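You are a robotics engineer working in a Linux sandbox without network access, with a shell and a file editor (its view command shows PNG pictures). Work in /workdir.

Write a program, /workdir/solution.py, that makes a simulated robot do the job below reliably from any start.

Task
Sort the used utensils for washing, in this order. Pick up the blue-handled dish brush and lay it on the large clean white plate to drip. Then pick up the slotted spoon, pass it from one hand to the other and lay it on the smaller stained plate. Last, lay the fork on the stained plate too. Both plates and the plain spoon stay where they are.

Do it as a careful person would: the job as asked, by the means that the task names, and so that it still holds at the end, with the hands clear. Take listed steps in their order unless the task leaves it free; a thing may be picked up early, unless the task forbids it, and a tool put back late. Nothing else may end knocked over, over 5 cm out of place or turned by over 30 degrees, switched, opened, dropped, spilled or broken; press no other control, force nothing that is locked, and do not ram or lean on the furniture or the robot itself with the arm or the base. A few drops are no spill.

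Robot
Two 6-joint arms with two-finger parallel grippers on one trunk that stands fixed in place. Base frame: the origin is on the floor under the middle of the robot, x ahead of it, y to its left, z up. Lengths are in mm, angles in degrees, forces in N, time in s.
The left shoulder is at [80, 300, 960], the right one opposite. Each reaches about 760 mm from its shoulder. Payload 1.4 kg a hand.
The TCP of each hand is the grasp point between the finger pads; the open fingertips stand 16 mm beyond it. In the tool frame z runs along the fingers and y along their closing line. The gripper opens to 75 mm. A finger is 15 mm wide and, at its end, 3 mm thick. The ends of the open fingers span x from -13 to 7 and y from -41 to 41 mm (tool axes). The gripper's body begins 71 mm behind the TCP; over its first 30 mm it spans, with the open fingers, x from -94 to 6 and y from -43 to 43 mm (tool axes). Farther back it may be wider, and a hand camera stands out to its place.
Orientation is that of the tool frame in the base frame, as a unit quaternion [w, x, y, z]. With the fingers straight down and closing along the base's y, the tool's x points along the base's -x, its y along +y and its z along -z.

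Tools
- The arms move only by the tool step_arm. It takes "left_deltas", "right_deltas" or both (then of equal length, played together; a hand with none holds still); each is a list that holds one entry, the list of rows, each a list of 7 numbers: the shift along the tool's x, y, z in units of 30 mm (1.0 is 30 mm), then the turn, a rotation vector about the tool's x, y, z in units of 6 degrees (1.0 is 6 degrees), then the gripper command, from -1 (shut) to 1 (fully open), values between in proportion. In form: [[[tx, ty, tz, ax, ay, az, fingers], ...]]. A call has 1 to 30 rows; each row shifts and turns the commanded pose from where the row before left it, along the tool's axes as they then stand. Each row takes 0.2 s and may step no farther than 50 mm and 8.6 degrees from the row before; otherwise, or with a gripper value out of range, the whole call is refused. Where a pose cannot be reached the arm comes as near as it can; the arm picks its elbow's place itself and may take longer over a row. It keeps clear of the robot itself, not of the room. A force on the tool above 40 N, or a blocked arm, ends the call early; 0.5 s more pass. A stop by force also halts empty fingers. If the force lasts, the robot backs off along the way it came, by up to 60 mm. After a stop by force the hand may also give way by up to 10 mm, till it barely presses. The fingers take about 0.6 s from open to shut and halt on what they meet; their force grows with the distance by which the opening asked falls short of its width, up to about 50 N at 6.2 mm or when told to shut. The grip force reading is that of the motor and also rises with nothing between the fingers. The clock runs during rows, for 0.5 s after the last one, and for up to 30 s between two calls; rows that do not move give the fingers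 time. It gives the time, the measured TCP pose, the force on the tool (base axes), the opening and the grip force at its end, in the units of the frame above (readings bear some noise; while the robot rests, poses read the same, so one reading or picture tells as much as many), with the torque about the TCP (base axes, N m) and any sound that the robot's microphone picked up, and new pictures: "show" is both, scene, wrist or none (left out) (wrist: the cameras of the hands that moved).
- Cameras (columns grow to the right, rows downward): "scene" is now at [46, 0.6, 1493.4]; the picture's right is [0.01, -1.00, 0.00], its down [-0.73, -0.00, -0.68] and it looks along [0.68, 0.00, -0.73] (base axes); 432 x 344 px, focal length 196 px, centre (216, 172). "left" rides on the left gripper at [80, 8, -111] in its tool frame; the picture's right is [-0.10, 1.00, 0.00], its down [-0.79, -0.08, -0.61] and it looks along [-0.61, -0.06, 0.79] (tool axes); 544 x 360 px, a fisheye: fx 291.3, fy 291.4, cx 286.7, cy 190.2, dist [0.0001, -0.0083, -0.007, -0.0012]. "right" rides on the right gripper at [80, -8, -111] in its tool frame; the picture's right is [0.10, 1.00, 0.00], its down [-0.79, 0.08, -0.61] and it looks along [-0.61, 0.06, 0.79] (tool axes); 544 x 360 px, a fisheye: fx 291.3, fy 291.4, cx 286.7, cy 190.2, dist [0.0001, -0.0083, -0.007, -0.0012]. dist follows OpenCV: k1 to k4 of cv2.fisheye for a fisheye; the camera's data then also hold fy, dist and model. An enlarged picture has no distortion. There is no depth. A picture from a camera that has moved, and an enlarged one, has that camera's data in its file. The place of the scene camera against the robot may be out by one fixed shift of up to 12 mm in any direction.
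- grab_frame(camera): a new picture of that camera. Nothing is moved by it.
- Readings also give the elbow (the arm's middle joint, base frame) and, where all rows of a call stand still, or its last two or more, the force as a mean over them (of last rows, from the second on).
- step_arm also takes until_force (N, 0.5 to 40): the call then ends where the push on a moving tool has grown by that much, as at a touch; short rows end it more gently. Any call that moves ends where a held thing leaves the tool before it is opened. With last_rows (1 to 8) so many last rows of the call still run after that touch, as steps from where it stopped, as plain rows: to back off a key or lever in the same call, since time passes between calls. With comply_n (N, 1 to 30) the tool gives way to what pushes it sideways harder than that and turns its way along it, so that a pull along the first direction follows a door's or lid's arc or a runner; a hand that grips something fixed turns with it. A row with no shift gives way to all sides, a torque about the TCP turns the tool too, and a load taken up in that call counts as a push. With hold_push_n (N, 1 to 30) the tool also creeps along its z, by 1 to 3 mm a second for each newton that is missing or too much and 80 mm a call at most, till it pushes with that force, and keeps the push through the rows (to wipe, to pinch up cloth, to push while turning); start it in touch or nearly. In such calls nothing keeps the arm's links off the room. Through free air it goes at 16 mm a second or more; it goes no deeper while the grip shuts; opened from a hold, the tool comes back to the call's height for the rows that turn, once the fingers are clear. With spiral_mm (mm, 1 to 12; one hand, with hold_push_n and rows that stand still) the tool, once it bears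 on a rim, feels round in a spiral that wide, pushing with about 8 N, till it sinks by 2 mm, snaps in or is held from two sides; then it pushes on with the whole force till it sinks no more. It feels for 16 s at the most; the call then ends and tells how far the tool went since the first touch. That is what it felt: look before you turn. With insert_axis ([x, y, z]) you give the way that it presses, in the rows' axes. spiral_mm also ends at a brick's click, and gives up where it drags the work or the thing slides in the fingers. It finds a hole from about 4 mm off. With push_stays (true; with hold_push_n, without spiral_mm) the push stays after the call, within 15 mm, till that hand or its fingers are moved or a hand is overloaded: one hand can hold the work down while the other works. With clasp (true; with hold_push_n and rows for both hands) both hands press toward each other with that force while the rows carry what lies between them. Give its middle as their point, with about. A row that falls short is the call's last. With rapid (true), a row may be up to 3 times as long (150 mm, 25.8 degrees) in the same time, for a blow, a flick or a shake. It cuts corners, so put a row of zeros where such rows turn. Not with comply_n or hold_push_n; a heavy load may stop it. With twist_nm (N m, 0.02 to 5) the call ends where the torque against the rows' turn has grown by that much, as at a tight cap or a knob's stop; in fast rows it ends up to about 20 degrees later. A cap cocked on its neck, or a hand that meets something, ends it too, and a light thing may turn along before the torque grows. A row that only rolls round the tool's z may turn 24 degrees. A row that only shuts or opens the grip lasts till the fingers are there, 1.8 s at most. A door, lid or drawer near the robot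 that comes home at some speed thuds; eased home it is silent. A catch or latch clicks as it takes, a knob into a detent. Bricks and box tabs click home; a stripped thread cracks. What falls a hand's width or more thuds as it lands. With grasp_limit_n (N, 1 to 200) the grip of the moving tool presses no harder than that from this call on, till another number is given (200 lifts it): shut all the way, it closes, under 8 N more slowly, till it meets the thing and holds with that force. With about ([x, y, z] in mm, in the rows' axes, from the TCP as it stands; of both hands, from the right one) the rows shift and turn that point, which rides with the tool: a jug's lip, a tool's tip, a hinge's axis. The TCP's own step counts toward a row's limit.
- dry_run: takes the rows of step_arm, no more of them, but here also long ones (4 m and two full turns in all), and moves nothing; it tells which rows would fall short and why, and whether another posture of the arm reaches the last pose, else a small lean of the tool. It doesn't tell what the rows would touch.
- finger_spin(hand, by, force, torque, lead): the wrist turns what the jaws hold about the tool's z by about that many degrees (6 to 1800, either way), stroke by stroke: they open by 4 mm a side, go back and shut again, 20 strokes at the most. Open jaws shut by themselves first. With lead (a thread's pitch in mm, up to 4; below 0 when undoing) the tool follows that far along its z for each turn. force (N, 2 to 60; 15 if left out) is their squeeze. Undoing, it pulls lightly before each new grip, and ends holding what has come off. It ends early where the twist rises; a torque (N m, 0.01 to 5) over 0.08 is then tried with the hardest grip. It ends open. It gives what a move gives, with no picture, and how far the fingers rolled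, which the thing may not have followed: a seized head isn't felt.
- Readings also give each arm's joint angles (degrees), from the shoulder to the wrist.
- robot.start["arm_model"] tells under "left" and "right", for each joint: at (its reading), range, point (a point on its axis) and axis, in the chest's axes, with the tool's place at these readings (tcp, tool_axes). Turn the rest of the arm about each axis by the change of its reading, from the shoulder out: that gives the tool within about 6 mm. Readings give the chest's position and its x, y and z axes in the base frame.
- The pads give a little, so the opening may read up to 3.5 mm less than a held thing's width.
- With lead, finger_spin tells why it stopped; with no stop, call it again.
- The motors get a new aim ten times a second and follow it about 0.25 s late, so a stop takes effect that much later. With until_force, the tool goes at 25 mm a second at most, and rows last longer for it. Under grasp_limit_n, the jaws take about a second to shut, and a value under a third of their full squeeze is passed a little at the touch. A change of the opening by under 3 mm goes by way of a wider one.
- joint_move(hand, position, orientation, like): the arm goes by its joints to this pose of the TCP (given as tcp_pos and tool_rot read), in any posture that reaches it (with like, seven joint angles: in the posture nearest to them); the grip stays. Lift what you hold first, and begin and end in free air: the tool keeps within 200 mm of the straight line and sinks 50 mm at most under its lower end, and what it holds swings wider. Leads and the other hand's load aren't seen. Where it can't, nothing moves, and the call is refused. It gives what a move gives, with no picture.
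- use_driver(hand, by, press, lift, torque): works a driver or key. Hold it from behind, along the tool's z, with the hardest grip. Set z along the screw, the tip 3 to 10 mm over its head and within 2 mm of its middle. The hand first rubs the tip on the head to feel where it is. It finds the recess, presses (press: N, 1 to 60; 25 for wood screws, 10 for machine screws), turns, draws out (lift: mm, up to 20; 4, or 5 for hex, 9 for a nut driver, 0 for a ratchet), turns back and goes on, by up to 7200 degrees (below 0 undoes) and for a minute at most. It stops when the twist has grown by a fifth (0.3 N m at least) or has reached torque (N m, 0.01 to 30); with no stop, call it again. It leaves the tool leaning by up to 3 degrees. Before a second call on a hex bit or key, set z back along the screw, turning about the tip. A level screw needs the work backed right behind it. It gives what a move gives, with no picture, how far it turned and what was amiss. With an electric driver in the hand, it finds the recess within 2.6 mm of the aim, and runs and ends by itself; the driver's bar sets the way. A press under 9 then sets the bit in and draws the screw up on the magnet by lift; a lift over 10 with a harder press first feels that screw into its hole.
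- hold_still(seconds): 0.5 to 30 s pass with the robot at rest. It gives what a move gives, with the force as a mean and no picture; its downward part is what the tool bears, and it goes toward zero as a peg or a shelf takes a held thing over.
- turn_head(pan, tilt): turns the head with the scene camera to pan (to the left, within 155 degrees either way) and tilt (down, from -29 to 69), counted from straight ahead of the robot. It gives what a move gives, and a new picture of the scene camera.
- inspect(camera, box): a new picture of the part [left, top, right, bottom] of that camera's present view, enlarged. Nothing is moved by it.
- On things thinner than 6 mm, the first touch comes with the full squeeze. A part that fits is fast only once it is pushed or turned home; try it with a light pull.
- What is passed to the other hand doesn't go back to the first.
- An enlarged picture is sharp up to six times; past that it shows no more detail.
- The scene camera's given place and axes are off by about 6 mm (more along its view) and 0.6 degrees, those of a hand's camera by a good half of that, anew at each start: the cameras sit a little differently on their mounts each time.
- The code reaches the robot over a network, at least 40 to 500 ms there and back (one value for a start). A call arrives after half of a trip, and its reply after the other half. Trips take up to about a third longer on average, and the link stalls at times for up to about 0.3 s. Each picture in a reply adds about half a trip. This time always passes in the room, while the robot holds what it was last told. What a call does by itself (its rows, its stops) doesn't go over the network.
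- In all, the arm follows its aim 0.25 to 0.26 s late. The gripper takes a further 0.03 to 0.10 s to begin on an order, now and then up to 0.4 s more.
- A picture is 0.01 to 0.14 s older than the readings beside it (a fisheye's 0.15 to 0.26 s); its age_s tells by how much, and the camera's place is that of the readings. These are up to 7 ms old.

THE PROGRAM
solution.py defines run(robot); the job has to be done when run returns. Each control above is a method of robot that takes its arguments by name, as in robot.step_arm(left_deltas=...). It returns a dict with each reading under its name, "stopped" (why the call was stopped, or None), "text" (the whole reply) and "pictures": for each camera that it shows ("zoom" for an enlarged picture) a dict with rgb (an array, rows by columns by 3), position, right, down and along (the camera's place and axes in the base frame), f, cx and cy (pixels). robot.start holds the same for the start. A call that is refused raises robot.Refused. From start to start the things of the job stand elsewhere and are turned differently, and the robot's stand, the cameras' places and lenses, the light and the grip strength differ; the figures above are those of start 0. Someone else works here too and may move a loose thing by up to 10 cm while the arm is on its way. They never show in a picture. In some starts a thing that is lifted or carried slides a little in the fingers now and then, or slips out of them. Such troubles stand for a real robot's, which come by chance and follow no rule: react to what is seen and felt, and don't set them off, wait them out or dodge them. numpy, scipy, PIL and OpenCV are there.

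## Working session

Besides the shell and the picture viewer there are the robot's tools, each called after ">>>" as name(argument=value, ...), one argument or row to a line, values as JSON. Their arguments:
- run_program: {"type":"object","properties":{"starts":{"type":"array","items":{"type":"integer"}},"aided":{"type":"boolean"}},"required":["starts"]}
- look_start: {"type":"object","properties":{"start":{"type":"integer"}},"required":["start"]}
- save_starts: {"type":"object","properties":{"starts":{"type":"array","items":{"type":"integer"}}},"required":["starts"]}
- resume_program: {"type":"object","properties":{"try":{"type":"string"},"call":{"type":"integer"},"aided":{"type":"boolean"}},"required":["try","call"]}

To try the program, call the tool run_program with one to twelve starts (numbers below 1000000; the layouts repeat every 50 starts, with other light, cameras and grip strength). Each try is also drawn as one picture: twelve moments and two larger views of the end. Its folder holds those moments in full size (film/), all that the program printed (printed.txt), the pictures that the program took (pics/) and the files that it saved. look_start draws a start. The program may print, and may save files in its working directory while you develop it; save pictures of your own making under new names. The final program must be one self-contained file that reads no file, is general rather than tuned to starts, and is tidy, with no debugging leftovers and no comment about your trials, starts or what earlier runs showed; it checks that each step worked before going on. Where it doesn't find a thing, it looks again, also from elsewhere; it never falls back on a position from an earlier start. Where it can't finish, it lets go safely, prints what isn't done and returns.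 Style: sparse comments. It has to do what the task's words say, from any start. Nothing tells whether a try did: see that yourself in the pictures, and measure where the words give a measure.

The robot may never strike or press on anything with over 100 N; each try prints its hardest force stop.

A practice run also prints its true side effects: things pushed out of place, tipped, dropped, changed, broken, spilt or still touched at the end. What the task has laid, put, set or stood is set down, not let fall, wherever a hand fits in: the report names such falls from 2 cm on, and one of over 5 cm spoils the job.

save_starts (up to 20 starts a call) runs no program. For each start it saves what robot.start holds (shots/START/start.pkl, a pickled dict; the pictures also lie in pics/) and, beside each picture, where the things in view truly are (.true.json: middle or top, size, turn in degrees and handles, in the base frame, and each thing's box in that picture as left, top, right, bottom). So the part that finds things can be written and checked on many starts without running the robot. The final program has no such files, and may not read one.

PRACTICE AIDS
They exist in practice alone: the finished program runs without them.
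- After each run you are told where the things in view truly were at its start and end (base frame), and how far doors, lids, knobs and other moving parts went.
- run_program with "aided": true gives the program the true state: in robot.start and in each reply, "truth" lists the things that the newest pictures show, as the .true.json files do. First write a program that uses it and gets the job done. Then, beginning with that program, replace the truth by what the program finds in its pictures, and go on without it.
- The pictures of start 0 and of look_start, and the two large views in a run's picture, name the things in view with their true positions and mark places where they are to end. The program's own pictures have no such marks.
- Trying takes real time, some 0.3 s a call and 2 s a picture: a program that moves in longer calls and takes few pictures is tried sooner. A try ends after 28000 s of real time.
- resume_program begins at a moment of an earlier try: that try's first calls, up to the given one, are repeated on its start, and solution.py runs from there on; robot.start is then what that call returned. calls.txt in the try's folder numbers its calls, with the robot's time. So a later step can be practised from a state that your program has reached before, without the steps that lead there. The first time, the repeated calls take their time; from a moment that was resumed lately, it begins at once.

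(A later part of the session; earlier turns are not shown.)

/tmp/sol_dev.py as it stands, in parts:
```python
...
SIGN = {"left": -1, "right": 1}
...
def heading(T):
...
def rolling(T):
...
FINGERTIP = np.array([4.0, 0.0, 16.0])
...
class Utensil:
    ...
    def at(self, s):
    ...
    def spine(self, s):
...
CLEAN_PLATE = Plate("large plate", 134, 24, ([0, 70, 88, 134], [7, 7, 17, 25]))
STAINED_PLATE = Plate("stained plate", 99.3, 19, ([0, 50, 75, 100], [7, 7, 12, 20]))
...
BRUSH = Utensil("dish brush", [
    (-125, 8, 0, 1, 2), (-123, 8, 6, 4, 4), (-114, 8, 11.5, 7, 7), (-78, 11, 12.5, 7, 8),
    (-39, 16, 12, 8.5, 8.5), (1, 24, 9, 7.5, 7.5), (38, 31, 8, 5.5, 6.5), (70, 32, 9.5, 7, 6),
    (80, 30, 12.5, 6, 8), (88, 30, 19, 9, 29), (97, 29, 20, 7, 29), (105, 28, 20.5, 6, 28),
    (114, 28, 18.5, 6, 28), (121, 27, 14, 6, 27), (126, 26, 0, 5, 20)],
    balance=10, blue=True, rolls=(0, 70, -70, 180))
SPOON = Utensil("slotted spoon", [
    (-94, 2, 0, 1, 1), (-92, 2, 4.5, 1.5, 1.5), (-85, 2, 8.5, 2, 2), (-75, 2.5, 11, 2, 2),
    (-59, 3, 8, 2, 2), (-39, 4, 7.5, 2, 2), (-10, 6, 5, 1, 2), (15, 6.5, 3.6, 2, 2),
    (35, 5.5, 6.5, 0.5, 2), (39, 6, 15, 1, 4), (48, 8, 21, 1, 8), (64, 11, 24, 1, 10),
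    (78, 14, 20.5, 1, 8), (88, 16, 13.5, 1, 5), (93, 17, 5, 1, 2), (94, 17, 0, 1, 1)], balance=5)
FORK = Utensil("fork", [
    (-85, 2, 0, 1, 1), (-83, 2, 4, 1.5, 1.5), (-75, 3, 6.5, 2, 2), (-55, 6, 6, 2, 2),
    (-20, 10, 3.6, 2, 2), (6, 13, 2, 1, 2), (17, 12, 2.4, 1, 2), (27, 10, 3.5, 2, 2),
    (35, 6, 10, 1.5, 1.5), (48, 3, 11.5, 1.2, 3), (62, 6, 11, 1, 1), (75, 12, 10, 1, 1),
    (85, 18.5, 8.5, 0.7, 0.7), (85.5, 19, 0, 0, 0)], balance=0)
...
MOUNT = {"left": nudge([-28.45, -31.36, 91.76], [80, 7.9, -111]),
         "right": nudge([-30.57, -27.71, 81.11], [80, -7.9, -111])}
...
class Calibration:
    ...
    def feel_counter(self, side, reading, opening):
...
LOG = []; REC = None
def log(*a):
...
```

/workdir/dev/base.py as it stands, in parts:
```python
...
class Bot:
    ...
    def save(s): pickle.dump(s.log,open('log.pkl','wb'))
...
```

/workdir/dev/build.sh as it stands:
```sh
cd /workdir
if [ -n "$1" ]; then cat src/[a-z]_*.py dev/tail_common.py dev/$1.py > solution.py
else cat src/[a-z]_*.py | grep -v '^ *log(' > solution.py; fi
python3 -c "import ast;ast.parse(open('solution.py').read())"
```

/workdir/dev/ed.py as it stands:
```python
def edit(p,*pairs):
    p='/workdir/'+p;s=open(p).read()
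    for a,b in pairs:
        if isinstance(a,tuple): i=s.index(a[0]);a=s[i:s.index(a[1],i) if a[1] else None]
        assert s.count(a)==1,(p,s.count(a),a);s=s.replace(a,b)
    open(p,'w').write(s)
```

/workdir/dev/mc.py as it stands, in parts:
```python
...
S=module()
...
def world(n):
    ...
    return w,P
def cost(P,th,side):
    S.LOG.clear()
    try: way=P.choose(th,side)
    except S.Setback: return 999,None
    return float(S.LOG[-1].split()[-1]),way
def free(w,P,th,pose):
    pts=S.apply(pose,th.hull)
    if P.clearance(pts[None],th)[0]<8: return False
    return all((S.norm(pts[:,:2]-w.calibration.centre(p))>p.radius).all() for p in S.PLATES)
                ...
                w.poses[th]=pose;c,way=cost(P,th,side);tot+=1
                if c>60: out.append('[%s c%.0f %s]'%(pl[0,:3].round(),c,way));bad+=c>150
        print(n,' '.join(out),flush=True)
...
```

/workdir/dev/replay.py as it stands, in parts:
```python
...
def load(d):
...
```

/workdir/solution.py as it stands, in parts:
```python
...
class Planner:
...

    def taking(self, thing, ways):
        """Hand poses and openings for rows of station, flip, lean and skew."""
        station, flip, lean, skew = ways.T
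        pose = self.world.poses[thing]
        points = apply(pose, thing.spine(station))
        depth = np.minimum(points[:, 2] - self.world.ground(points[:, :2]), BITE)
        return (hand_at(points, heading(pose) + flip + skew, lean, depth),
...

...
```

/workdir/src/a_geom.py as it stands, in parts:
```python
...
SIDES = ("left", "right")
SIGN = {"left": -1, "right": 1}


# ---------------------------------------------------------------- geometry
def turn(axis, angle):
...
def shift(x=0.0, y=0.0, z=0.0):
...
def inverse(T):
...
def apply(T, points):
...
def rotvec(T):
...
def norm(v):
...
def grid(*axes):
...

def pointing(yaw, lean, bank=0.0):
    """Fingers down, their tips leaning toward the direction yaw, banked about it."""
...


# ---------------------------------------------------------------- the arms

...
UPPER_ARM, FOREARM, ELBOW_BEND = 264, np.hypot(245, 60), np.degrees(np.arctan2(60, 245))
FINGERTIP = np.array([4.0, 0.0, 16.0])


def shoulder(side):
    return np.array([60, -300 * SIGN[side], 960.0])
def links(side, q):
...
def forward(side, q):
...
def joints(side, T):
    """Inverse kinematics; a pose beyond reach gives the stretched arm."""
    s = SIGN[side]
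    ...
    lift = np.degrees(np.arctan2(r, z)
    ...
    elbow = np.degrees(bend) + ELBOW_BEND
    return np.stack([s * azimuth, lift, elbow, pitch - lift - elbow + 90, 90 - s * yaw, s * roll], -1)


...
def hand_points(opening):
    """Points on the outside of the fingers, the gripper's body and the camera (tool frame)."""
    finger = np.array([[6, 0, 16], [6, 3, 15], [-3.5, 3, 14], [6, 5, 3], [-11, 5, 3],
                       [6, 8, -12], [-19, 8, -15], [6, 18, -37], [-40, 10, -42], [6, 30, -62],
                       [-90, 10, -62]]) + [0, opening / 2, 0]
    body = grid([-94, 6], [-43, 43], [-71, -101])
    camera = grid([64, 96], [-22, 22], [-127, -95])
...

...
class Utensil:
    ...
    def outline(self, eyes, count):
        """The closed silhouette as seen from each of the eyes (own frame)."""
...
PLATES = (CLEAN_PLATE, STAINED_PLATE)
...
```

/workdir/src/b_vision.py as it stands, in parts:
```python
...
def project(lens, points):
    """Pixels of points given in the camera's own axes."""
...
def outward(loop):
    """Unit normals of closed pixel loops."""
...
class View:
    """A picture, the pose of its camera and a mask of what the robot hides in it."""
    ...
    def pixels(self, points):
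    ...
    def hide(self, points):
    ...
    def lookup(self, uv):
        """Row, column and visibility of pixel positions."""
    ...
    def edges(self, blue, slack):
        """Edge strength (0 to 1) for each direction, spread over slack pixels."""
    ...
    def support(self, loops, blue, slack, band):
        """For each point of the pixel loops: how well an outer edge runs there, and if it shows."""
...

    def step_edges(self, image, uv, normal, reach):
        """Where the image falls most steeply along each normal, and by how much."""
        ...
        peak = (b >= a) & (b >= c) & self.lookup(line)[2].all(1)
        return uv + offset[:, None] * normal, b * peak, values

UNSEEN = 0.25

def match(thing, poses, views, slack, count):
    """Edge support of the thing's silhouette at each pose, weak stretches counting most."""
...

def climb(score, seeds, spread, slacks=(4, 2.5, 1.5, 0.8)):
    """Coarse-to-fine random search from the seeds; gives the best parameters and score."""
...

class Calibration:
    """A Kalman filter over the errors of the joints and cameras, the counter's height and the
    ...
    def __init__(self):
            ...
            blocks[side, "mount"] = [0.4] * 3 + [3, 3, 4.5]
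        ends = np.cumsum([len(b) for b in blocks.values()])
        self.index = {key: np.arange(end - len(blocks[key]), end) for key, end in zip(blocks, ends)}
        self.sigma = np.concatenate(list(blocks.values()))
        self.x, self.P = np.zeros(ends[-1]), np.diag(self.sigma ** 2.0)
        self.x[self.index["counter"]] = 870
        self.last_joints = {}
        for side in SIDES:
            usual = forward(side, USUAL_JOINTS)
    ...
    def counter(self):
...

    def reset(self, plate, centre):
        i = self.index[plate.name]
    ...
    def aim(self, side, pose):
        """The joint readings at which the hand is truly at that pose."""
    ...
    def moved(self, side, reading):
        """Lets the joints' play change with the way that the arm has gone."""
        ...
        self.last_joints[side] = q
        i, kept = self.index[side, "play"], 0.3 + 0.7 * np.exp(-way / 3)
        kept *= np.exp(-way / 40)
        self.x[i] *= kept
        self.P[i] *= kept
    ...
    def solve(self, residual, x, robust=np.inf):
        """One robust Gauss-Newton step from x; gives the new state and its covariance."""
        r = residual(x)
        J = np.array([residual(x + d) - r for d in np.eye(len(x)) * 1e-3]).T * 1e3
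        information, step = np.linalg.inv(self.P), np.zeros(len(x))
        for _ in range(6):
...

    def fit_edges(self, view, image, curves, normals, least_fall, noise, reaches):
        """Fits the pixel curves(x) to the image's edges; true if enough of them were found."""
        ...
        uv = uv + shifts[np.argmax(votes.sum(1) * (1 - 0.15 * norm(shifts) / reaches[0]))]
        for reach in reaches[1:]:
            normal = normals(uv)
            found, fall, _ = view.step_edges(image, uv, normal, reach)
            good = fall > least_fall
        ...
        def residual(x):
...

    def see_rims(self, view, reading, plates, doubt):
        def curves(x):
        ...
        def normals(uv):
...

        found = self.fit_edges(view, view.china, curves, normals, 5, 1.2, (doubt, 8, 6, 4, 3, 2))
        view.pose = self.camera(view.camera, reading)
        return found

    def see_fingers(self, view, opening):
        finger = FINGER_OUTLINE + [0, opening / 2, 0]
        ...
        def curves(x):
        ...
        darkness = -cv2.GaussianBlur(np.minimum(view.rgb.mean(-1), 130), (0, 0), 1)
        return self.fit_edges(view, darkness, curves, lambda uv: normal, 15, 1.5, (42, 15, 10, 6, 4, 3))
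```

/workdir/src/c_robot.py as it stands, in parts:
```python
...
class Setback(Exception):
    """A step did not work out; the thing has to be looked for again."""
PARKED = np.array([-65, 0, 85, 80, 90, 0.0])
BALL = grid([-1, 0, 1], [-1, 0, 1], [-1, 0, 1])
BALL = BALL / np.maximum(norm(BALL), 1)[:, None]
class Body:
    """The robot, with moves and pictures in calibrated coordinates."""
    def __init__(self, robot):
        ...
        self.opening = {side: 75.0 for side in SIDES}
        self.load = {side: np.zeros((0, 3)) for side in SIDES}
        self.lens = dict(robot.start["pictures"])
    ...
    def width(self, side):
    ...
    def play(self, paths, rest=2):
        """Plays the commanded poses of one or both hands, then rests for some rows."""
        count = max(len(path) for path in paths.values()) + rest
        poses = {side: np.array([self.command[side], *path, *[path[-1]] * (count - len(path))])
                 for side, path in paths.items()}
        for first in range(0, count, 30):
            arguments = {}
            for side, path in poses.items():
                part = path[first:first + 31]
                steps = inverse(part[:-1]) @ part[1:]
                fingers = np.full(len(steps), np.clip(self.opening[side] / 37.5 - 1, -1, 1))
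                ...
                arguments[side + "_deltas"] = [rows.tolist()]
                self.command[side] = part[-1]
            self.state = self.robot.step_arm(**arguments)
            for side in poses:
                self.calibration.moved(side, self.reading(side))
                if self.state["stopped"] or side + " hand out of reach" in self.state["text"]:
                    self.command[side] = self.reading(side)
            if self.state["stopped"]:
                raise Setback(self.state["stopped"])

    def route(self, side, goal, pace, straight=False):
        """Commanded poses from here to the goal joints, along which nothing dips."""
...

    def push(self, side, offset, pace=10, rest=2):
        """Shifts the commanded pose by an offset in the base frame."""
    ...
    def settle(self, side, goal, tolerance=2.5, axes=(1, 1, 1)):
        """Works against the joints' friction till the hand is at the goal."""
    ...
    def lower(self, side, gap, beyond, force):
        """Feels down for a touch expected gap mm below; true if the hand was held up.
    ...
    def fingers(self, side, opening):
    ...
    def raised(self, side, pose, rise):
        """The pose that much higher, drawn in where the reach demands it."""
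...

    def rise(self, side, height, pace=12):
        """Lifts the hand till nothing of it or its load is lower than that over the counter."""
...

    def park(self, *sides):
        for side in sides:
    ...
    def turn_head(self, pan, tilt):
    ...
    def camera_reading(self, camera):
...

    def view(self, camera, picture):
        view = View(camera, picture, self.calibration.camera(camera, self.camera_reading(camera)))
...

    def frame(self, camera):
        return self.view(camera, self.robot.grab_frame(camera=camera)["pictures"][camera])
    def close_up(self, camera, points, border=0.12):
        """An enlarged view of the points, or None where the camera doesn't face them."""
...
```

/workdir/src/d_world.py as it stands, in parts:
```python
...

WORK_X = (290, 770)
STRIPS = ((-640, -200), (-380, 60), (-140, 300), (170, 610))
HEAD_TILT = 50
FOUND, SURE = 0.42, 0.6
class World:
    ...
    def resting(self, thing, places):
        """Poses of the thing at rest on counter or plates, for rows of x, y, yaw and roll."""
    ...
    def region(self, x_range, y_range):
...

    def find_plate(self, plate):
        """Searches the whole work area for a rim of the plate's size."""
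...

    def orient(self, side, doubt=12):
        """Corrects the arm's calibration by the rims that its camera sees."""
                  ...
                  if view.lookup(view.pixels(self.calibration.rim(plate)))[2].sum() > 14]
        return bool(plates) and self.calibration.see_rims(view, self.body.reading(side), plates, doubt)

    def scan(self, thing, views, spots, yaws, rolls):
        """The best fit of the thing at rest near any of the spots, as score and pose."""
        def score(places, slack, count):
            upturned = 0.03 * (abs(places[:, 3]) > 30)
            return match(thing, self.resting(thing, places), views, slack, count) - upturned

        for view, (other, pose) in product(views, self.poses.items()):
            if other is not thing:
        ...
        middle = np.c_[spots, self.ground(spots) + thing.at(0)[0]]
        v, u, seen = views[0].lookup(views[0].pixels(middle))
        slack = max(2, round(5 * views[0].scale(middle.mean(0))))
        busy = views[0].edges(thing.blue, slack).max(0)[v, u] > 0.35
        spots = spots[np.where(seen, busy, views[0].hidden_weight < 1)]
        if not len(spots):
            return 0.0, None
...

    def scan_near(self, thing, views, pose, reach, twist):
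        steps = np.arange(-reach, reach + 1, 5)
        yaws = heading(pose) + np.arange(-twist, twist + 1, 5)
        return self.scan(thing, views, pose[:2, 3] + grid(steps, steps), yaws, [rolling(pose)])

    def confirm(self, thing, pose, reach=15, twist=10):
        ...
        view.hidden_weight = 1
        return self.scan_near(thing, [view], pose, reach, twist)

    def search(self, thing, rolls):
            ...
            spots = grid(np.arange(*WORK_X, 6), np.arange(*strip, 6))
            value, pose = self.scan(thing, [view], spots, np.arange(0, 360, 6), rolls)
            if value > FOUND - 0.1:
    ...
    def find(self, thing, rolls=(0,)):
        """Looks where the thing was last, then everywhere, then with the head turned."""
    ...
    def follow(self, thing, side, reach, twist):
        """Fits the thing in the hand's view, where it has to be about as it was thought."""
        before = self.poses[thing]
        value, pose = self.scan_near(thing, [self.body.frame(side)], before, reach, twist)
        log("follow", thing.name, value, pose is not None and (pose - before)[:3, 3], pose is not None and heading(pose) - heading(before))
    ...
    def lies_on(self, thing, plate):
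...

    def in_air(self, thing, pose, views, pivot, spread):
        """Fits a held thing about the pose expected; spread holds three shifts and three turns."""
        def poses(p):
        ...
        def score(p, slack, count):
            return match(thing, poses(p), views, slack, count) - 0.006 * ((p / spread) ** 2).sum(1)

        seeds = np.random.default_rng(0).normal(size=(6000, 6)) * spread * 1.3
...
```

```bash
cd /workdir; cp -r src /workdir/dev/src_v1; python3 - <<'E'
import sys; sys.path.insert(0,'dev')
from ed import edit
edit('src/a_geom.py',('''SIGN = {"left": -1, "right": 1}
''','''SIGN = {"left": -1, "right": 1}
OTHER = {"left": "right", "right": "left"}
'''),
(('def pointing(','# ---------------------------------------------------------------- the arms'),
'''def pointing(yaw, lean):
    """Fingers down, their tips leaning toward the direction yaw."""
    return turn("z", yaw) @ turn("y", 180 - lean)


'''),
('''    return np.stack([s * azimuth, lift, elbow, pitch - lift - elbow + 90, 90 - s * yaw, s * roll], -1)''',
'''    wrist = pitch - lift - elbow + 90
    return np.stack([s * azimuth, lift, elbow, wrist, 90 - s * yaw, s * roll], -1)'''))

edit('src/b_vision.py',
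('''        return uv + offset[:, None] * normal, b * peak, values''','''        return uv + offset[:, None] * normal, b * peak'''),
('''    def step_edges(self''','''    def falls(self, image, uv, normal, distance):
        """By how much the image falls across each pixel position; 0 where it is hidden."""
        (v, u, seen), (v2, u2, _) = (self.lookup(uv + d * normal) for d in (-distance, distance))
        return (image[v, u] - image[v2, u2]) * seen

    def step_edges(self'''),
('''class Calibration:''','''def jacobian(function, x):
    value = function(x)
    return np.array([function(x + d) - value for d in np.eye(len(x)) * 1e-3]).T * 1e3


class Calibration:'''),
('''        r = residual(x)
        J = np.array([residual(x + d) - r for d in np.eye(len(x)) * 1e-3]).T * 1e3
''','''        r, J = residual(x), jacobian(residual, x)
'''),
(('    def fit_edges(','        for reach in reaches[1:]'),
'''    def fit_edges(self, view, image, curves, normals, least_fall, noise):
        """Fits the pixel curves(x) to the image's edges; true if enough of them were found."""
        uv, x = curves(self.x), self.x
        draws = np.random.default_rng(0).multivariate_normal(0 * x, 2 * self.P, 12000)
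        ways = draws @ jacobian(lambda y: curves(y).ravel(), x).T
        guesses = uv + ways.reshape(len(draws), -1, 2)
        falls = view.falls(image, guesses, normals(uv), 2.5)
        uv = guesses[np.clip(falls / (3 * least_fall), -0.5, 1).sum(1).argmax()]
'''),
('for reach in reaches[1:]','for reach in (8, 6, 4, 3, 2)'),
('found, fall, _ = view','found, fall = view'),
('def see_rims(self, view, reading, plates, doubt)','def see_rims(self, view, reading, plates)'),
('''        found = self.fit_edges(view, view.china, curves, normals, 5, 1.2, (doubt, 8, 6, 4, 3, 2))
        view.pose = self.camera(view.camera, reading)
        return found
''','''        return self.fit_edges(view, view.china, curves, normals, 5, 1.2)
'''),
(', 15, 1.5, (42, 15, 10, 6, 4, 3))',', 15, 1.5)'),
('''        ends = np.cumsum([len(b) for b in blocks.values()])
        self.index = {key: np.arange(end - len(blocks[key]), end) for key, end in zip(blocks, ends)}
        self.sigma = np.concatenate(list(blocks.values()))
        self.x, self.P = np.zeros(ends[-1]), np.diag(self.sigma ** 2.0)
''','''        self.sigma = np.concatenate(list(blocks.values()))
        ends = np.cumsum([len(block) for block in blocks.values()])
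        self.index = dict(zip(blocks, np.split(np.arange(ends[-1]), ends[:-1])))
        self.x, self.P = np.zeros(ends[-1]), np.diag(self.sigma ** 2)
'''),
('''    def reset(self, plate, centre):''','''    def save(self):
        return self.x.copy(), self.P.copy()

    def restore(self, saved):
        self.x, self.P = (part.copy() for part in saved)

    def reset(self, plate, centre):'''),
('''        i, kept = self.index[side, "play"], 0.3 + 0.7 * np.exp(-way / 3)
        kept *= np.exp(-way / 40)
''','''        i, kept = self.index[side, "play"], (0.3 + 0.7 * np.exp(-way / 3)) * np.exp(-way / 40)
'''))

edit('src/c_robot.py',
('''                self.command[side] = part[-1]
            self.state = self.robot.step_arm(**arguments)
            for side in poses:
                self.calibration.moved(side, self.reading(side))
                if self.state["stopped"] or side + " hand out of reach" in self.state["text"]:
                    self.command[side] = self.reading(side)
''','''            self.state = self.robot.step_arm(**arguments)
            for side, path in poses.items():
                self.calibration.moved(side, self.reading(side))
                short = self.state["stopped"] or side + " hand out of reach" in self.state["text"]
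                self.command[side] = self.reading(side) if short else path[:first + 31][-1]
'''),
('''                part = path[first:first + 31]
''','''                part = np.array([self.command[side], *path[first:first + 30]])
'''),
('''        poses = {side: np.array([self.command[side], *path, *[path[-1]] * (count - len(path))])
                 for side, path in paths.items()}
''','''        poses = {side: [*path, *[path[-1]] * (count - len(path))] for side, path in paths.items()}
'''),
('path[:first + 31][-1]','path[:first + 30][-1]'),
(('    def route(','    def push('),
'''    def route(self, side, goal, pace):
        """Commanded poses from here to the goal joints; the shoulder makes up for any dip."""
        points = np.vstack([hand_points(20), self.load[side]])
        for count in range(2, 100):
            angles = np.linspace(joints(side, self.command[side]), goal, count)
            path = forward(side, angles)
            for _ in range(2):
                low = apply(path, points)[..., 2].min(1)
                dip = np.maximum(np.linspace(low[0], low[-1], count) - low, 0)
                angles[:, 1] -= np.degrees(dip / norm(path[:, :2, 3] - shoulder(side)[:2]))
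                path = forward(side, angles)
            steps = inverse(path[:-1]) @ path[1:]
            if norm(steps[:, :3, 3]).max() <= pace and norm(rotvec(steps)).max() <= pace / 5:
                break
        return path[1:]

    def move(self, goals, pace=30):
        self.play({side: self.route(side, self.calibration.aim(side, goal), pace)
                   for side, goal in goals.items()})

'''),
(('    def rise(','    def park('),
'''    def underside(self, side):
        return apply(self.hand(side), np.vstack([hand_points(self.width(side)), self.load[side]]))

    def rise(self, side, height, pace):
        """Lifts the hand till nothing of it or its load is lower than that over the counter."""
        def missing():
            return self.calibration.counter + height - self.underside(side)[:, 2].min()

        if missing() > 3:
            self.move({side: self.raised(side, self.hand(side), missing())}, pace)
        if missing() > 6:
            self.push(side, np.array([0, 0, min(missing(), 10)]))

'''),
(('    def view(self','    def frame('),
'''    def hide_hand(self, view, side):
        hand, half = self.hand(side), self.width(side) / 2
        finger = hand_points(2 * half)[:len(FINGER)]
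        for sign, part in product((1, -1), (finger[:7], finger[5:])):
            points = np.vstack([part, part * [1, 0, 1] + [0, half, 0]]) * [1, sign, 1]
            view.hide(apply(hand, (points[:, None] + 3 * BALL).reshape(-1, 3)))
        view.hide(apply(hand, grid([-98, 10], [-50, 50], [-60, -101])))

    def hide_arm(self, view, side):
        hand = self.hand(side)
        palm, foot, camera = apply(hand, np.array([[-44, 0, -90], [-44, 0, -111], [80, 0, -111]]))
        chain = [T[:3, 3] for T in links(side, joints(side, hand))[:4]] + [palm]
        for a, b, radius in [*zip(chain, chain[1:], (55, 55, 65, 42)), (foot, camera, 22)]:
            view.hide(np.vstack([a + radius * BALL, b + radius * BALL]))

    def view(self, camera, picture):
        view = View(camera, picture, self.calibration.camera(camera, self.camera_reading(camera)))
        for side in SIDES:
            self.hide_hand(view, side)
            if side != camera:
                self.hide_arm(view, side)
        return view

'''))
edit('src/a_geom.py',
(('    finger = np.array([[6, 0, 16]','    body = grid'),'''    finger = FINGER + [0, opening / 2, 0]
'''),
('''FINGERTIP = np.array([4.0, 0.0, 16.0])
''','''FINGERTIP = np.array([4.0, 0.0, 16.0])
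FINGER = np.array([[6, 0, 16], [6, 3, 15], [-3.5, 3, 14], [6, 5, 3], [-11, 5, 3], [6, 8, -12],
                   [-19, 8, -15], [6, 18, -37], [-40, 10, -42], [6, 30, -62], [-90, 10, -62]])
'''))

edit('src/d_world.py',
('''WORK_X = (290, 770)
''','''WORK_X, WORK_Y = (290, 770), (-640, 610)
'''),
(('    def find_plate(','    def see_fingers('),
'''    def find_plate(self, plate, x_range=WORK_X, y_range=WORK_Y):
        """Searches a part of the counter for a rim of the plate's size; true if one is found."""
        view = self.body.close_up("scene", self.region(x_range, y_range), 0)
        if view is None:
            return False
        rim = self.calibration.rim(plate) - [*self.calibration.centre(plate), 0]
        centres = grid(np.arange(*x_range, 4), np.arange(*y_range, 4), [0])
        loops = view.pixels(centres[:, None] + rim[::2])
        distance = max(2, 4 * view.scale(centres.mean(0) + rim[0]))
        votes = np.clip(view.falls(view.china, loops, outward(loops), distance) / 20, -1, 1).sum(1)
        saved = self.calibration.save()
        for _ in range(3):
            centre = centres[votes.argmax()]
            self.calibration.reset(plate, centre[:2])
            if self.see_plate(plate):
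                return True
            votes[norm(centres - centre) < 25] = -np.inf
        self.calibration.restore(saved)
        return False

    def see_plate(self, plate, camera="scene"):
        view = self.body.close_up(camera, self.calibration.rim(plate))
        reading = self.body.camera_reading(camera)
        return view is not None and self.calibration.see_rims(view, reading, [plate])

    def follow_plate(self, plate):
        """Looks at the plate again; true if it has been moved, with what lies on it."""
        if self.see_plate(plate):
            return False
        before = self.calibration.centre(plate)
        around = before[:, None] + np.array([-1, 1]) * (plate.radius + 70)
        if not (self.find_plate(plate, *around) or self.find_plate(plate)):
            raise Setback(f"the {plate.name} is not to be seen")
        way = self.calibration.centre(plate) - before
        log("plate refound", plate.name, way)
        for thing, pose in self.poses.items():
            if norm(pose[:2, 3] - before) < plate.radius:
                self.poses[thing] = shift(*way) @ pose
        return norm(way) > 6

    def side_of(self, plate):
        leftmost = max(PLATES, key=lambda other: self.calibration.centre(other)[1])
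        return "left" if plate is leftmost else "right"

'''),
('def orient(self, side, doubt=12):','def orient(self, side):'),
('''        return bool(plates) and self.calibration.see_rims(view, self.body.reading(side), plates, doubt)
''','''        if plates:
            self.calibration.see_rims(view, self.body.reading(side), plates)
'''),
('''    def in_air(self, thing, pose, views, pivot, spread):''','''    def in_air(self, thing, pose, view, pivot, spread):'''),
('''            return match(thing, poses(p), views, slack, count) - 0.006 * ((p / spread) ** 2).sum(1)
''','''            return match(thing, poses(p), view, slack, count) - 0.006 * ((p / spread) ** 2).sum(1)

        if view is None:
            return 0.0, None'''),
('def scan(self, thing, views, spots','def scan(self, thing, view, spots'),
('self.resting(thing, places), views, slack','self.resting(thing, places), view, slack'),
('''        for view, (other, pose) in product(views, self.poses.items()):''','''        for other, pose in self.poses.items():'''),
('''        v, u, seen = views[0].lookup(views[0].pixels(middle))
        slack = max(2, round(5 * views[0].scale(middle.mean(0))))
        busy = views[0].edges(thing.blue, slack).max(0)[v, u] > 0.35
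        spots = spots[np.where(seen, busy, views[0].hidden_weight < 1)]
''','''        v, u, seen = view.lookup(view.pixels(middle))
        slack = max(2, round(5 * view.scale(middle.mean(0))))
        busy = view.edges(thing.blue, slack).max(0)[v, u] > 0.35
        spots = spots[np.where(seen, busy, view.hidden_weight < 1)]
'''),
('def scan_near(self, thing, views, pose','def scan_near(self, thing, view, pose'),
('self.scan(thing, views, pose[:2, 3]','self.scan(thing, view, pose[:2, 3]'),
('self.scan_near(thing, [view], pose','self.scan_near(thing, view, pose'),
('self.scan(thing, [view], spots','self.scan(thing, view, spots'),
('self.scan_near(thing, [self.body.frame(side)], before','self.scan_near(thing, self.body.frame(side), before'))
edit('src/b_vision.py',
(('def match(','def climb('),
'''def match(thing, poses, view, slack, count):
    """Edge support of the thing's silhouette at each pose, weak stretches counting most."""
    to_camera = inverse(view.pose) @ poses
    eyes = -np.einsum("hji,hj->hi", to_camera[:, :3, :3], to_camera[:, :3, 3])
    loops = project(view.lens, apply(to_camera, thing.outline(eyes, count)))
    scale = view.scale(np.median(poses[:, :3, 3], 0))
    value, seen = view.support(loops, thing.blue, max(1, round(slack * scale)),
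                               (4 + slack) * scale + 1)
    value, seen = (np.roll(a, count // 8, 1).reshape(len(poses), 8, -1) for a in (value, seen))
    share = np.where(seen, 1, view.hidden_weight)
    stretches = (np.where(seen, value, UNSEEN) * share).sum(2) / share.sum(2)
    return 1 - np.sqrt(np.average((1 - stretches) ** 2, 1, share.sum(2)))


'''))
E
grep -n "views" src/*.py
```

```text
(no output)
```

```bash
cd /workdir; cat > src/e_plan.py <<'E'


# ---------------------------------------------------------------- choosing poses

TARGET = {BRUSH: CLEAN_PLATE, SPOON: STAINED_PLATE, FORK: STAINED_PLATE}
ASIDE = {BRUSH: (0,), SPOON: (17,), FORK: (20, 26, 32, 38)}
CARRY = {BRUSH: 50, SPOON: 48, FORK: 58}
USUAL_LEAN = {BRUSH: 15, SPOON: 40, FORK: 20}
# Stations at which a thing may be held, each with its cost.
GRIP_STATIONS = {BRUSH: {0: 0, -20: 2, -40: 6, -60: 14, 20: 3, 40: 8, 60: 16},
                 SPOON: {-42: 0, -48: 10, -74: 18, 14: 0, 22: 3},
                 FORK: {-25: 0, -40: 2, -55: 6, -10: 2, 10: 6, 28: 8}}
SKEWS = (0, -6, 6, -12, 12, -20, 20, -28, 28, -36, 36)
PASSING_LEANS = (36, 40, 44, 48)
BITE = 18
TOO_DEAR = 150


@dataclass
class Grip:
    """The station at which a hand holds a thing, and the hand's pose in the thing's frame."""
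    side: str
    thing: Utensil
    station: float
    hand: np.ndarray

    @property
    def width(self):
        return 2 * self.thing.at(self.station)[1]

    @property
    def point(self):
        return self.thing.spine(self.station)


def hand_at(points, yaw, lean, depth):
    """Hand poses whose fingertips reach depth mm below the points."""
    T = pointing(yaw, lean)
    tips = points + T[..., :3, 2] * (depth / np.cos(np.radians(lean)))[..., None]
    return shift(*tips.T) @ T @ shift(*-FINGERTIP)


class Planner:
    """Picks the cheapest of many poses. A way of taking is a row of station, flip, lean, skew."""

    def __init__(self, world):
        self.world, self.body, self.calibration = world, world.body, world.calibration

    def strain(self, side, hands):
        """A cost that grows toward the joints' limits."""
        margin = self.body.margin(side, hands)
        return 1.5 * np.maximum(8 - margin, 0) + 40 * np.maximum(2 - margin, 0)

    def clearance(self, points, thing, rims=True):
        """For each set of points, its distance from the other utensils and the plates' rims."""
        cloud = [apply(pose, other.hull) for other, pose in self.world.poses.items()
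                 if other is not thing]
        cloud += [self.calibration.rim(plate) for plate in PLATES if rims]
        if not cloud:
            return np.full(len(points), 50.0)
        return np.minimum(cKDTree(np.vstack(cloud)).query(points)[0].min(1), 50)

    def taking(self, thing, ways):
        """Hand poses and openings for these ways of taking."""
        station, flip, lean, skew = ways.T
        pose = self.world.poses[thing]
        points = apply(pose, thing.spine(station))
        depth = np.minimum(points[:, 2] - self.world.ground(points[:, :2]), BITE)
        return (hand_at(points, heading(pose) + flip + skew, lean, depth),
                2 * thing.at(station)[1] + 26 + 0.3 * abs(skew))

    def hand_for(self, thing, way):
        return self.taking(thing, way[None])[0][0]

    def grip_of(self, thing, side, way):
        """The grip that comes of a way of taking, once the fingers have squared the thing up."""
        hand = self.hand_for(thing, way * [1, 1, 1, 0])
        return Grip(side, thing, way[0], inverse(self.world.poses[thing]) @ hand)

    def choose(self, thing, side, to_pass):
        """The best way of taking that lets the thing get to its plate, and its opening; or None."""
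        stations = GRIP_STATIONS[thing]
        ways = grid(list(stations), [0, 180], np.arange(0, 48, 3), SKEWS)
        station, flip, lean, skew = ways.T
        hands, openings = self.taking(thing, ways)
        outside = apply(hands, np.array([hand_points(opening) for opening in openings]))
        lying = cKDTree(apply(self.world.poses[thing], thing.hull))
        overhead = lying.query(outside[:, -8:])[0].min(1)
        cost = (np.array([stations[s] for s in station])
                + 0.3 * abs(lean - USUAL_LEAN[thing]) + 0.8 * abs(skew)
                + self.strain(side, hands) + 0.3 * self.strain(side, shift(z=15) @ hands)
                + 3 * np.maximum(14 - self.clearance(outside, thing), 0)
                + 2 * np.maximum(28 - overhead, 0))
        if to_pass:
            # The free end has to point away from the hand, to leave room for the other.
            cost += TOO_DEAR * (((station > 0) != (flip > 0)) | (lean < 30))
        next_step = self.passing if to_pass else self.laying
        least, choice = TOO_DEAR, None
        for i in np.argsort(cost)[:150]:
            if cost[i] >= least - 8:
                break
            total = cost[i] + next_step(self.grip_of(thing, side, ways[i]))[0]
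            if total < least:
                least, choice = total, (ways[i], openings[i])
        log("choose", thing.name, side, choice and choice[0], least)
        return choice

    def laying(self, grip, near=None):
        """The best way to lay the held thing across its plate: cost, hand pose, thing's pose."""
        thing, side, aside = grip.thing, grip.side, np.array(ASIDE[grip.thing])
        yaws = np.arange(0, 360, 5) if near is None else near + np.arange(-5, 6, 5)
        yaw, across, along = grid(yaws, np.union1d(aside, -aside), np.arange(-24, 25, 8)).T
        centre = self.calibration.centre(TARGET[thing])
        flat = shift(*centre) @ turn("z", yaw) @ shift(along, across)
        roll = np.full(len(yaw), rolling(self.world.poses[thing]))
        poses = self.world.resting(thing, np.c_[flat[:, :2, 3], yaw, roll])
        outside = apply(poses @ grip.hand, hand_points(grip.width + 14))
        over = outside[..., 2] - self.world.ground(outside[..., :2])
        lift = np.maximum(-over.min(1), 0)
        hands = shift(z=lift) @ poses @ grip.hand
        points = np.concatenate([outside, apply(poses, thing.hull)], 1)
        cost = (self.strain(side, hands) + 0.3 * self.strain(side, shift(z=35) @ hands)
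                + 0.04 * along ** 2 + 0.5 * (abs(across) - aside[0]) + 0.3 * lift
                + 0.05 * norm(joints(side, hands)[:, 4:] - [90, 0])
                + 2 * np.maximum(12 - over[:, -8:].min(1), 0)
                + 4 * np.maximum(12 - self.clearance(points, thing, rims=False), 0))
        i = cost.argmin()
        return cost[i], hands[i], poses[i]

    def passing(self, grip):
        """The best way to offer the spoon to the other hand: cost, spoon's pose, the other grip."""
        sign, other = SIGN[grip.side], OTHER[grip.side]
        station, flip = (20.0, 0) if grip.station < -12 else (-66.0, 180)
        plates_x = min(self.calibration.centre(plate)[0] for plate in PLATES)
        x, y, yaw, lean = grid(plates_x + np.arange(-100, 41, 20), sign * np.arange(-140, 61, 20),
                               sign * np.arange(60, 121, 10), PASSING_LEANS).T
        rolled = turn("x", rolling(self.world.poses[SPOON]))
        height = self.calibration.counter + CARRY[SPOON] - apply(rolled, SPOON.hull)[:, 2].min()
        poses = (shift(x, y, height) @ turn("z", yaw + flip) @ rolled
                 @ shift(-(station + grip.station) / 2))
        givers = poses @ grip.hand
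        takers = hand_at(apply(poses, SPOON.spine(station))[:, 0], yaw + 180, lean, 8)
        grips = [Grip(other, SPOON, station, inverse(pose) @ taker)
                 for pose, taker, _ in zip(poses, takers, PASSING_LEANS)]
        giving, taking = apply(givers, hand_points(20)), apply(takers, hand_points(20))
        across = turn("z", yaw)[:, None, :3, 0]
        gap = (taking * across).sum(2).min(1) - (giving * across).sum(2).max(1)
        over_plate = self.world.ground(apply(poses, SPOON.hull)[..., :2]) > self.calibration.counter
        cost = (self.strain(grip.side, givers) + self.strain(other, takers)
                + self.strain(other, shift(z=30) @ takers) + 2 * np.maximum(22 - gap, 0)
                + 0.15 * np.maximum(plates_x - x, 0) + 0.01 * abs(y) + 0.1 * abs(sign * yaw - 90)
                + 0.3 * abs(lean - 38) + 10 * over_plate.mean(1)
                + 2 * np.maximum(30 - self.clearance(np.hstack([giving, taking]), SPOON), 0)
                + np.resize([self.laying(taken)[0] for taken in grips], len(x)))
        i = cost.argmin()
        return cost[i], poses[i], grips[i % len(grips)]
E
cat > src/f_task.py <<'E'


# ---------------------------------------------------------------- the job

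TRIES = 12
# Yaw, lean and height over the counter of the hands while they look at the plates.
SURVEY = ((0, 20, 135), (45, 25, 110), (-40, 20, 110), (80, 35, 130))
STEPS = {BRUSH: "laying the dish brush on the large plate",
         SPOON: "passing the slotted spoon and laying it on the stained plate",
         FORK: "laying the fork on the stained plate"}


def drawn_back(hand, back, up=0):
    """The hand's pose raised, and drawn back toward its camera's side."""
    behind = np.cross(hand[:3, 1], [0, 0, -1.0])
    return shift(*(back * behind / norm(behind) + [0, 0, up])) @ hand


class Job:
    def __init__(self, robot):
        self.body = Body(robot)
        self.world = World(self.body)
        self.planner = Planner(self.world)
        self.calibration = self.body.calibration
        self.troubles = (Setback, robot.Refused)
        self.grips = {}
        self.passed_to = None
        self.laid = set()

    def find_plates(self):
        for pan in (0, 15, -15):
            self.body.turn_head(pan, HEAD_TILT)
            if all(self.world.find_plate(plate) for plate in PLATES):
                return
        raise Setback("the plates are not to be seen")

    def survey(self, looks):
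        """Calibrates each arm on the plate before it; true if its views agree with one another."""
        plates = {self.world.side_of(plate): plate for plate in PLATES}
        fingers_seen, misfits = set(), []
        for look in looks:
            self.body.move({side: self.planner.looking(side, plate, *look)
                            for side, plate in plates.items()})
            for side, plate in plates.items():
                if side not in fingers_seen and self.world.see_fingers(side):
                    fingers_seen.add(side)
                if self.world.see_plate(plate, side):
                    self.world.orient(side)
                else:
                    misfits.append(side)
                    self.world.follow_plate(plate)
        log("survey", fingers_seen, misfits, self.calibration.counter)
        return all(misfits.count(side) < 2 for side in SIDES)

    def prepare(self):
        uncalibrated = self.calibration.save()
        self.body.park(*SIDES)
        for first in range(len(SURVEY)):
            self.calibration.restore(uncalibrated)
            self.find_plates()
            agreed = False
            with suppress(*self.troubles):
                agreed = self.survey(SURVEY[first:] + SURVEY[:first])
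            self.body.park(*SIDES)
            if agreed:
                return

    def check_hold(self, grip):
        log("hold", grip.side, self.body.width(grip.side), grip.width)
        if not 1.5 < self.body.width(grip.side) < grip.width + 14:
            raise Setback(f"the {grip.side} hand does not hold the {grip.thing.name}")

    def carry(self, grip):
        self.check_hold(grip)
        self.body.load[grip.side] = apply(inverse(grip.hand), grip.thing.hull)

    def release(self, side, by):
        self.body.load[side] = NO_LOAD
        self.body.fingers(side, min(self.body.width(side) + by, 75))

    def withdraw(self, side):
        hand = self.body.hand(side)
        for back, up in ((0, 25), (70, 55)):
            self.body.move({side: self.body.raised(side, drawn_back(hand, back), up)}, 15)
        self.body.park(side)

    def let_go(self):
        """Sets down whatever a hand still holds, and takes both hands out of the way."""
        body = self.body
        for side in SIDES:
            if len(body.load[side]) and body.width(side) > 1.5:
                points = body.underside(side)
                body.lower(side, (points[:, 2] - self.world.ground(points[:, :2])).min(), 8, 2.5)
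            if body.opening[side] == 0:
                self.release(side, 20)
            if body.command[side][2, 3] < self.calibration.counter + 150:
                self.withdraw(side)

    def choose(self, thing, to_pass):
        """The hand that is to pick the thing up, its way of taking and its opening."""
        layer = self.world.side_of(TARGET[thing])
        sides = (OTHER[layer], layer) if to_pass else (layer, OTHER[layer])
        for side in [self.passed_to] if thing is SPOON and not to_pass else sides:
            choice = self.planner.choose(thing, side, to_pass)
            if choice:
                return side, *choice
        raise Setback(f"the {thing.name} is out of reach")

    def reach_down(self, thing, side, hand):
        """Brings the open fingers about the thing; where it lies flat, till they touch down."""
        body = self.body
        body.settle(side, hand, axes=(1, 1, 0))
        tip = apply(hand, FINGERTIP)[0]
        ground = self.world.ground(tip[:2])
        if tip[2] - ground > 3:
            body.move({side: hand}, 6)
            body.settle(side, hand, 3)
            return
        touched = body.lower(side, body.hand(side)[2, 3] - hand[2, 3], 11, 5)
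        log("touch", touched, (body.hand(side) - hand)[:3, 3])
        if body.hand(side)[2, 3] > hand[2, 3] + 9:
            raise Setback(f"the fingers were held up over the {thing.name}")
        if touched and ground == self.calibration.counter:
            self.calibration.feel_counter(side, body.reading(side), body.width(side))

    def pick(self, thing, to_pass):
        body, planner = self.body, self.planner
        side, way, opening = self.choose(thing, to_pass)
        body.opening[side] = opening
        body.move({side: body.raised(side, drawn_back(planner.hand_for(thing, way), 30), 55)})
        self.world.orient(side)
        self.world.follow(thing, side, 100, 30)
        body.move({side: shift(z=16) @ planner.hand_for(thing, way)}, 12)
        self.world.follow(thing, side, 40, 10)
        self.reach_down(thing, side, planner.hand_for(thing, way))
        grip = planner.grip_of(thing, side, way)
        body.fingers(side, 0)
        self.carry(grip)
        body.rise(side, CARRY[thing], 10)
        self.check_hold(grip)
        return grip

    def review(self, grip):
        """Looks how the thing sits in the hand now; gives that grip and how far it has shifted."""
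        thing, hand = grip.thing, self.body.hand(grip.side)
        self.check_hold(grip)
        expected = hand @ inverse(grip.hand)
        view = self.body.close_up("scene", apply(expected, thing.hull), 0.2)
        pose = self.world.in_air(thing, expected, view, grip.point, (12, 4, 3, 3, 10, 2))
        station = apply(inverse(pose) @ expected, grip.point)[0, 0]
        grip = Grip(grip.side, thing, station, inverse(pose) @ hand)
        self.carry(grip)
        return grip, norm(apply(pose - expected, thing.hull)).max()

    def hand_over(self, given):
        body, giver, taker = self.body, given.side, OTHER[given.side]
        for _ in range(3):
            _, spoon, taken = self.planner.passing(given)
            log("passing", spoon[:3, 3], heading(spoon))
            body.move({giver: spoon @ given.hand}, 20)
            self.world.orient(giver)
            body.settle(giver, spoon @ given.hand, 4)
            given, shifted = self.review(given)
            if shifted < 12:
                break
        spoon = body.hand(giver) @ inverse(given.hand)
        body.opening[taker] = taken.width + 34
        body.move({taker: body.raised(taker, drawn_back(spoon @ taken.hand, 80), 55)})
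        self.world.orient(taker)
        for back, up in ((25, 35), (0, 16)):
            body.move({taker: drawn_back(spoon @ taken.hand, back, up)}, 15)
            spoon = self.world.in_air(SPOON, spoon, body.frame(taker), taken.point,
                                      (6, 6, 5, 2, 3, 2))
        self.check_hold(given)
        body.move({taker: spoon @ taken.hand}, 6)
        body.settle(taker, spoon @ taken.hand)
        log('taker off', (body.hand(taker) - spoon @ taken.hand)[:3, 3])
        body.fingers(taker, 0)
        self.carry(taken)
        self.release(giver, 26)
        self.check_hold(taken)
        self.passed_to = taker
        self.withdraw(giver)
        return self.review(taken)[0]

    def lay(self, grip):
        body, side, thing, plate = self.body, grip.side, grip.thing, TARGET[grip.thing]
        self.world.follow_plate(plate)
        for _ in range(4):
            cost, hand, pose = self.planner.laying(grip)
            log("laying", cost, pose[:3, 3], heading(pose))
            if cost > TOO_DEAR:
                raise Setback(f"the {plate.name} is out of reach")
            clear = self.calibration.counter + CARRY[thing] - apply(pose, thing.hull)[:, 2].min()
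            body.move({side: body.raised(side, hand, clear)}, 20)
            moved = self.world.follow_plate(plate)
            self.world.orient(side)
            grip, shifted = self.review(grip)
            if not moved and shifted < 15:
                break
        _, hand, pose = self.planner.laying(grip, heading(pose))
        body.move({side: shift(z=12) @ hand}, 8)
        body.settle(side, hand, 3, axes=(1, 1, 0))
        self.check_hold(grip)
        body.lower(side, body.hand(side)[2, 3] - hand[2, 3], 7, 1.5)
        log("lay touch", (body.hand(side) - hand)[:3, 3])
        self.release(side, 14)
        self.world.poses[thing] = pose
        self.laid.add(thing)
        body.park(side)

    def sort(self, thing):
        """Brings the thing to its plate, starting over after each setback; true once it's there."""
        plate, upset = TARGET[thing], False
        for _ in range(TRIES):
            try:
                if upset:
                    self.let_go()
                    self.world.poses.pop(thing, None)
                self.world.follow_plate(plate)
                self.world.find(thing, thing.rolls if upset else (0,))
                upset = False
                if thing in self.laid and self.world.lies_on(thing, plate):
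                    return True
                self.laid.discard(thing)
                to_pass = thing is SPOON and not self.passed_to
                grip = self.pick(thing, to_pass)
                self.lay(self.hand_over(grip) if to_pass else grip)
            except self.troubles as trouble:
                print(f"Starting over with the {thing.name}: {trouble}")
                log(f"SETBACK {thing.name}: {trouble}")
                upset = True
        self.laid.discard(thing)
        return False

    def work(self):
        """Does the steps in order, then goes through them again to see that they still hold."""
        self.prepare()
        for thing in STEPS:
            with suppress(Setback):
                self.world.find(thing)
        for thing in [*STEPS] * 2:
            if not self.sort(thing):
                return


def run(robot):
    job = Job(robot)
    try:
        job.work()
    except job.troubles as trouble:
        print(trouble)
    with suppress(*job.troubles):
        job.let_go()
    for thing, step in STEPS.items():
        if thing not in job.laid:
            print("Not done:", step)
E
python3 - <<'E'
import sys; sys.path.insert(0,'dev')
from ed import edit
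edit('src/f_task.py',("        self.grips = {}\n",""))
edit('src/e_plan.py',('''    def taking(self, thing, ways):''','''    def looking(self, side, plate, yaw, lean, height):
        """A pose on the hand's own side from which its camera sees the plate over the fingers."""
        centre = np.array([*self.calibration.centre(plate), self.calibration.counter + 20])
        x, y, leans = grid(np.arange(-200, 101, 10), np.arange(-150, 151, 10), range(0, 36, 5)).T
        hands = shift(*centre) @ shift(x, y, height - 20) @ pointing(yaw * SIGN[side], leans)
        lens = self.body.lens[side]
        uv = project(lens, apply(inverse(hands @ MOUNT[side]), centre))[:, 0]
        unfit = (self.body.margin(side, hands) < 4) | (hands[:, 1, 3] * SIGN[side] > -130)
        cost = norm(uv - [lens["cx"], lens["cy"] - 85]) + abs(leans - lean) + 1e3 * unfit
        return hands[cost.argmin()]

    def taking(self, thing, ways):'''))
edit('src/c_robot.py',("self.load = {side: np.zeros((0, 3)) for side in SIDES}","self.load = {side: NO_LOAD for side in SIDES}"),
("BALL = grid([-1","NO_LOAD = np.zeros((0, 3))\nBALL = grid([-1"))
edit('src/d_world.py',(('    def in_air(',None),
'''    def in_air(self, thing, pose, view, pivot, spread):
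        """The pose of a held thing: the one expected, unless the view shows it at one nearby.

        spread tells how far it may be off, in three shifts and three turns about the pivot.
        """
        def poses(p):
            return (pose @ shift(*(pivot + p[:, :3]).T) @ turn("z", p[:, 5]) @ turn("y", p[:, 4])
                    @ turn("x", p[:, 3]) @ shift(*-pivot))

        def score(p, slack, count):
            return match(thing, poses(p), view, slack, count) - 0.006 * ((p / spread) ** 2).sum(1)

        if view is None:
            return pose
        seeds = np.random.default_rng(0).normal(size=(8000, 6)) * spread * 1.3
        best, value = climb(score, seeds, np.minimum(spread, 3))
        log("in_air", thing.name, value, best)
        return poses(best[None])[0] if value > FOUND else pose
'''))
edit('dev/mc.py',(("def cost(","def free("),'''def cost(P,th,side):
    S.LOG.clear()
    for sd in (side,S.OTHER[side]):
        c=P.choose(th,sd,th is S.SPOON)
        if c: return float(S.LOG[-1].split()[-1])+(200 if sd!=side else 0),c[0]
    return 999,None
'''),("bad+=c>150","bad+=c>900"))
E
sh dev/build.sh t_full; time timeout 570 python3 dev/mc.py 0
```

```text
0 dish 2 slot 7 fork 1
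1 dish 6 slot 6 fork 0
2 dish 6 slot 12 [[640.  78. 184.] c210 [ 14. 180.  39.   0.]] fork 0
3 dish 5 slot 6 [[707.  41.  12.] c999 None] fork 5
4 dish 0 slot 7 fork 0
5 dish 6 slot 10 fork 0
6 dish 7 slot 8 fork 0
7 dish 0 slot 8 fork 0
8 dish 11 slot 11 [[696. -61. 165.] c999 None] fork 0
9 dish 6 slot 8 fork 7
10 dish 0 slot 7 fork 0
11 dish 0 slot 7 fork 0
12 dish 4 slot 12 fork 0
13 dish 8 slot 7 fork 0
14 dish 2 slot 7 fork 0
15 dish 0 slot 4 fork 0
16 dish 0 slot 7 fork 0
17 dish 0 slot 6 fork 0
18 dish 5 slot 18 [[ 693.   73. -158.] c999 None] fork 2
19 dish 5 slot 6 fork 0
20 dish 5 slot 15 fork 2
21 dish 0 slot 4 fork 0
22 dish 0 slot 7 fork 0
23 dish 7 slot 7 [[727.  31.  13.] c999 None] [[696.  75. -10.] c204 [-42.   0.  45.   0.]] fork 0
24 dish 0 slot 4 fork 0
25 dish 9 slot 31 fork 5
26 dish 5 slot 7 fork 0
27 dish 8 slot 20 fork 0
28 dish 0 slot 4 fork 0
29 dish 7 slot 9 fork 4
30 dish 6 slot 8 fork 1
31 dish 2 slot 4 fork 0
32 dish 7 slot 7 fork 11
33 dish 0 slot 4 fork 0
34 dish 0 slot 8 fork 0
35 dish 6 slot 10 [[714.  22.  -6.] c229 [-74.   0.  45.   0.]] fork 4 [[640. 486. 105.] c999 None]
36 dish 3 slot 7 [[ 693.  -29. -166.] c999 None] fork 8
37 dish 6 slot 8 [[737. -39.  -7.] c999 None] fork 0
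38 dish 4 slot 6 fork 0
39 dish 5 slot 16 fork 6
7 360
real	4m3.718s
user	3m47.467s
sys	0m14.132s
```

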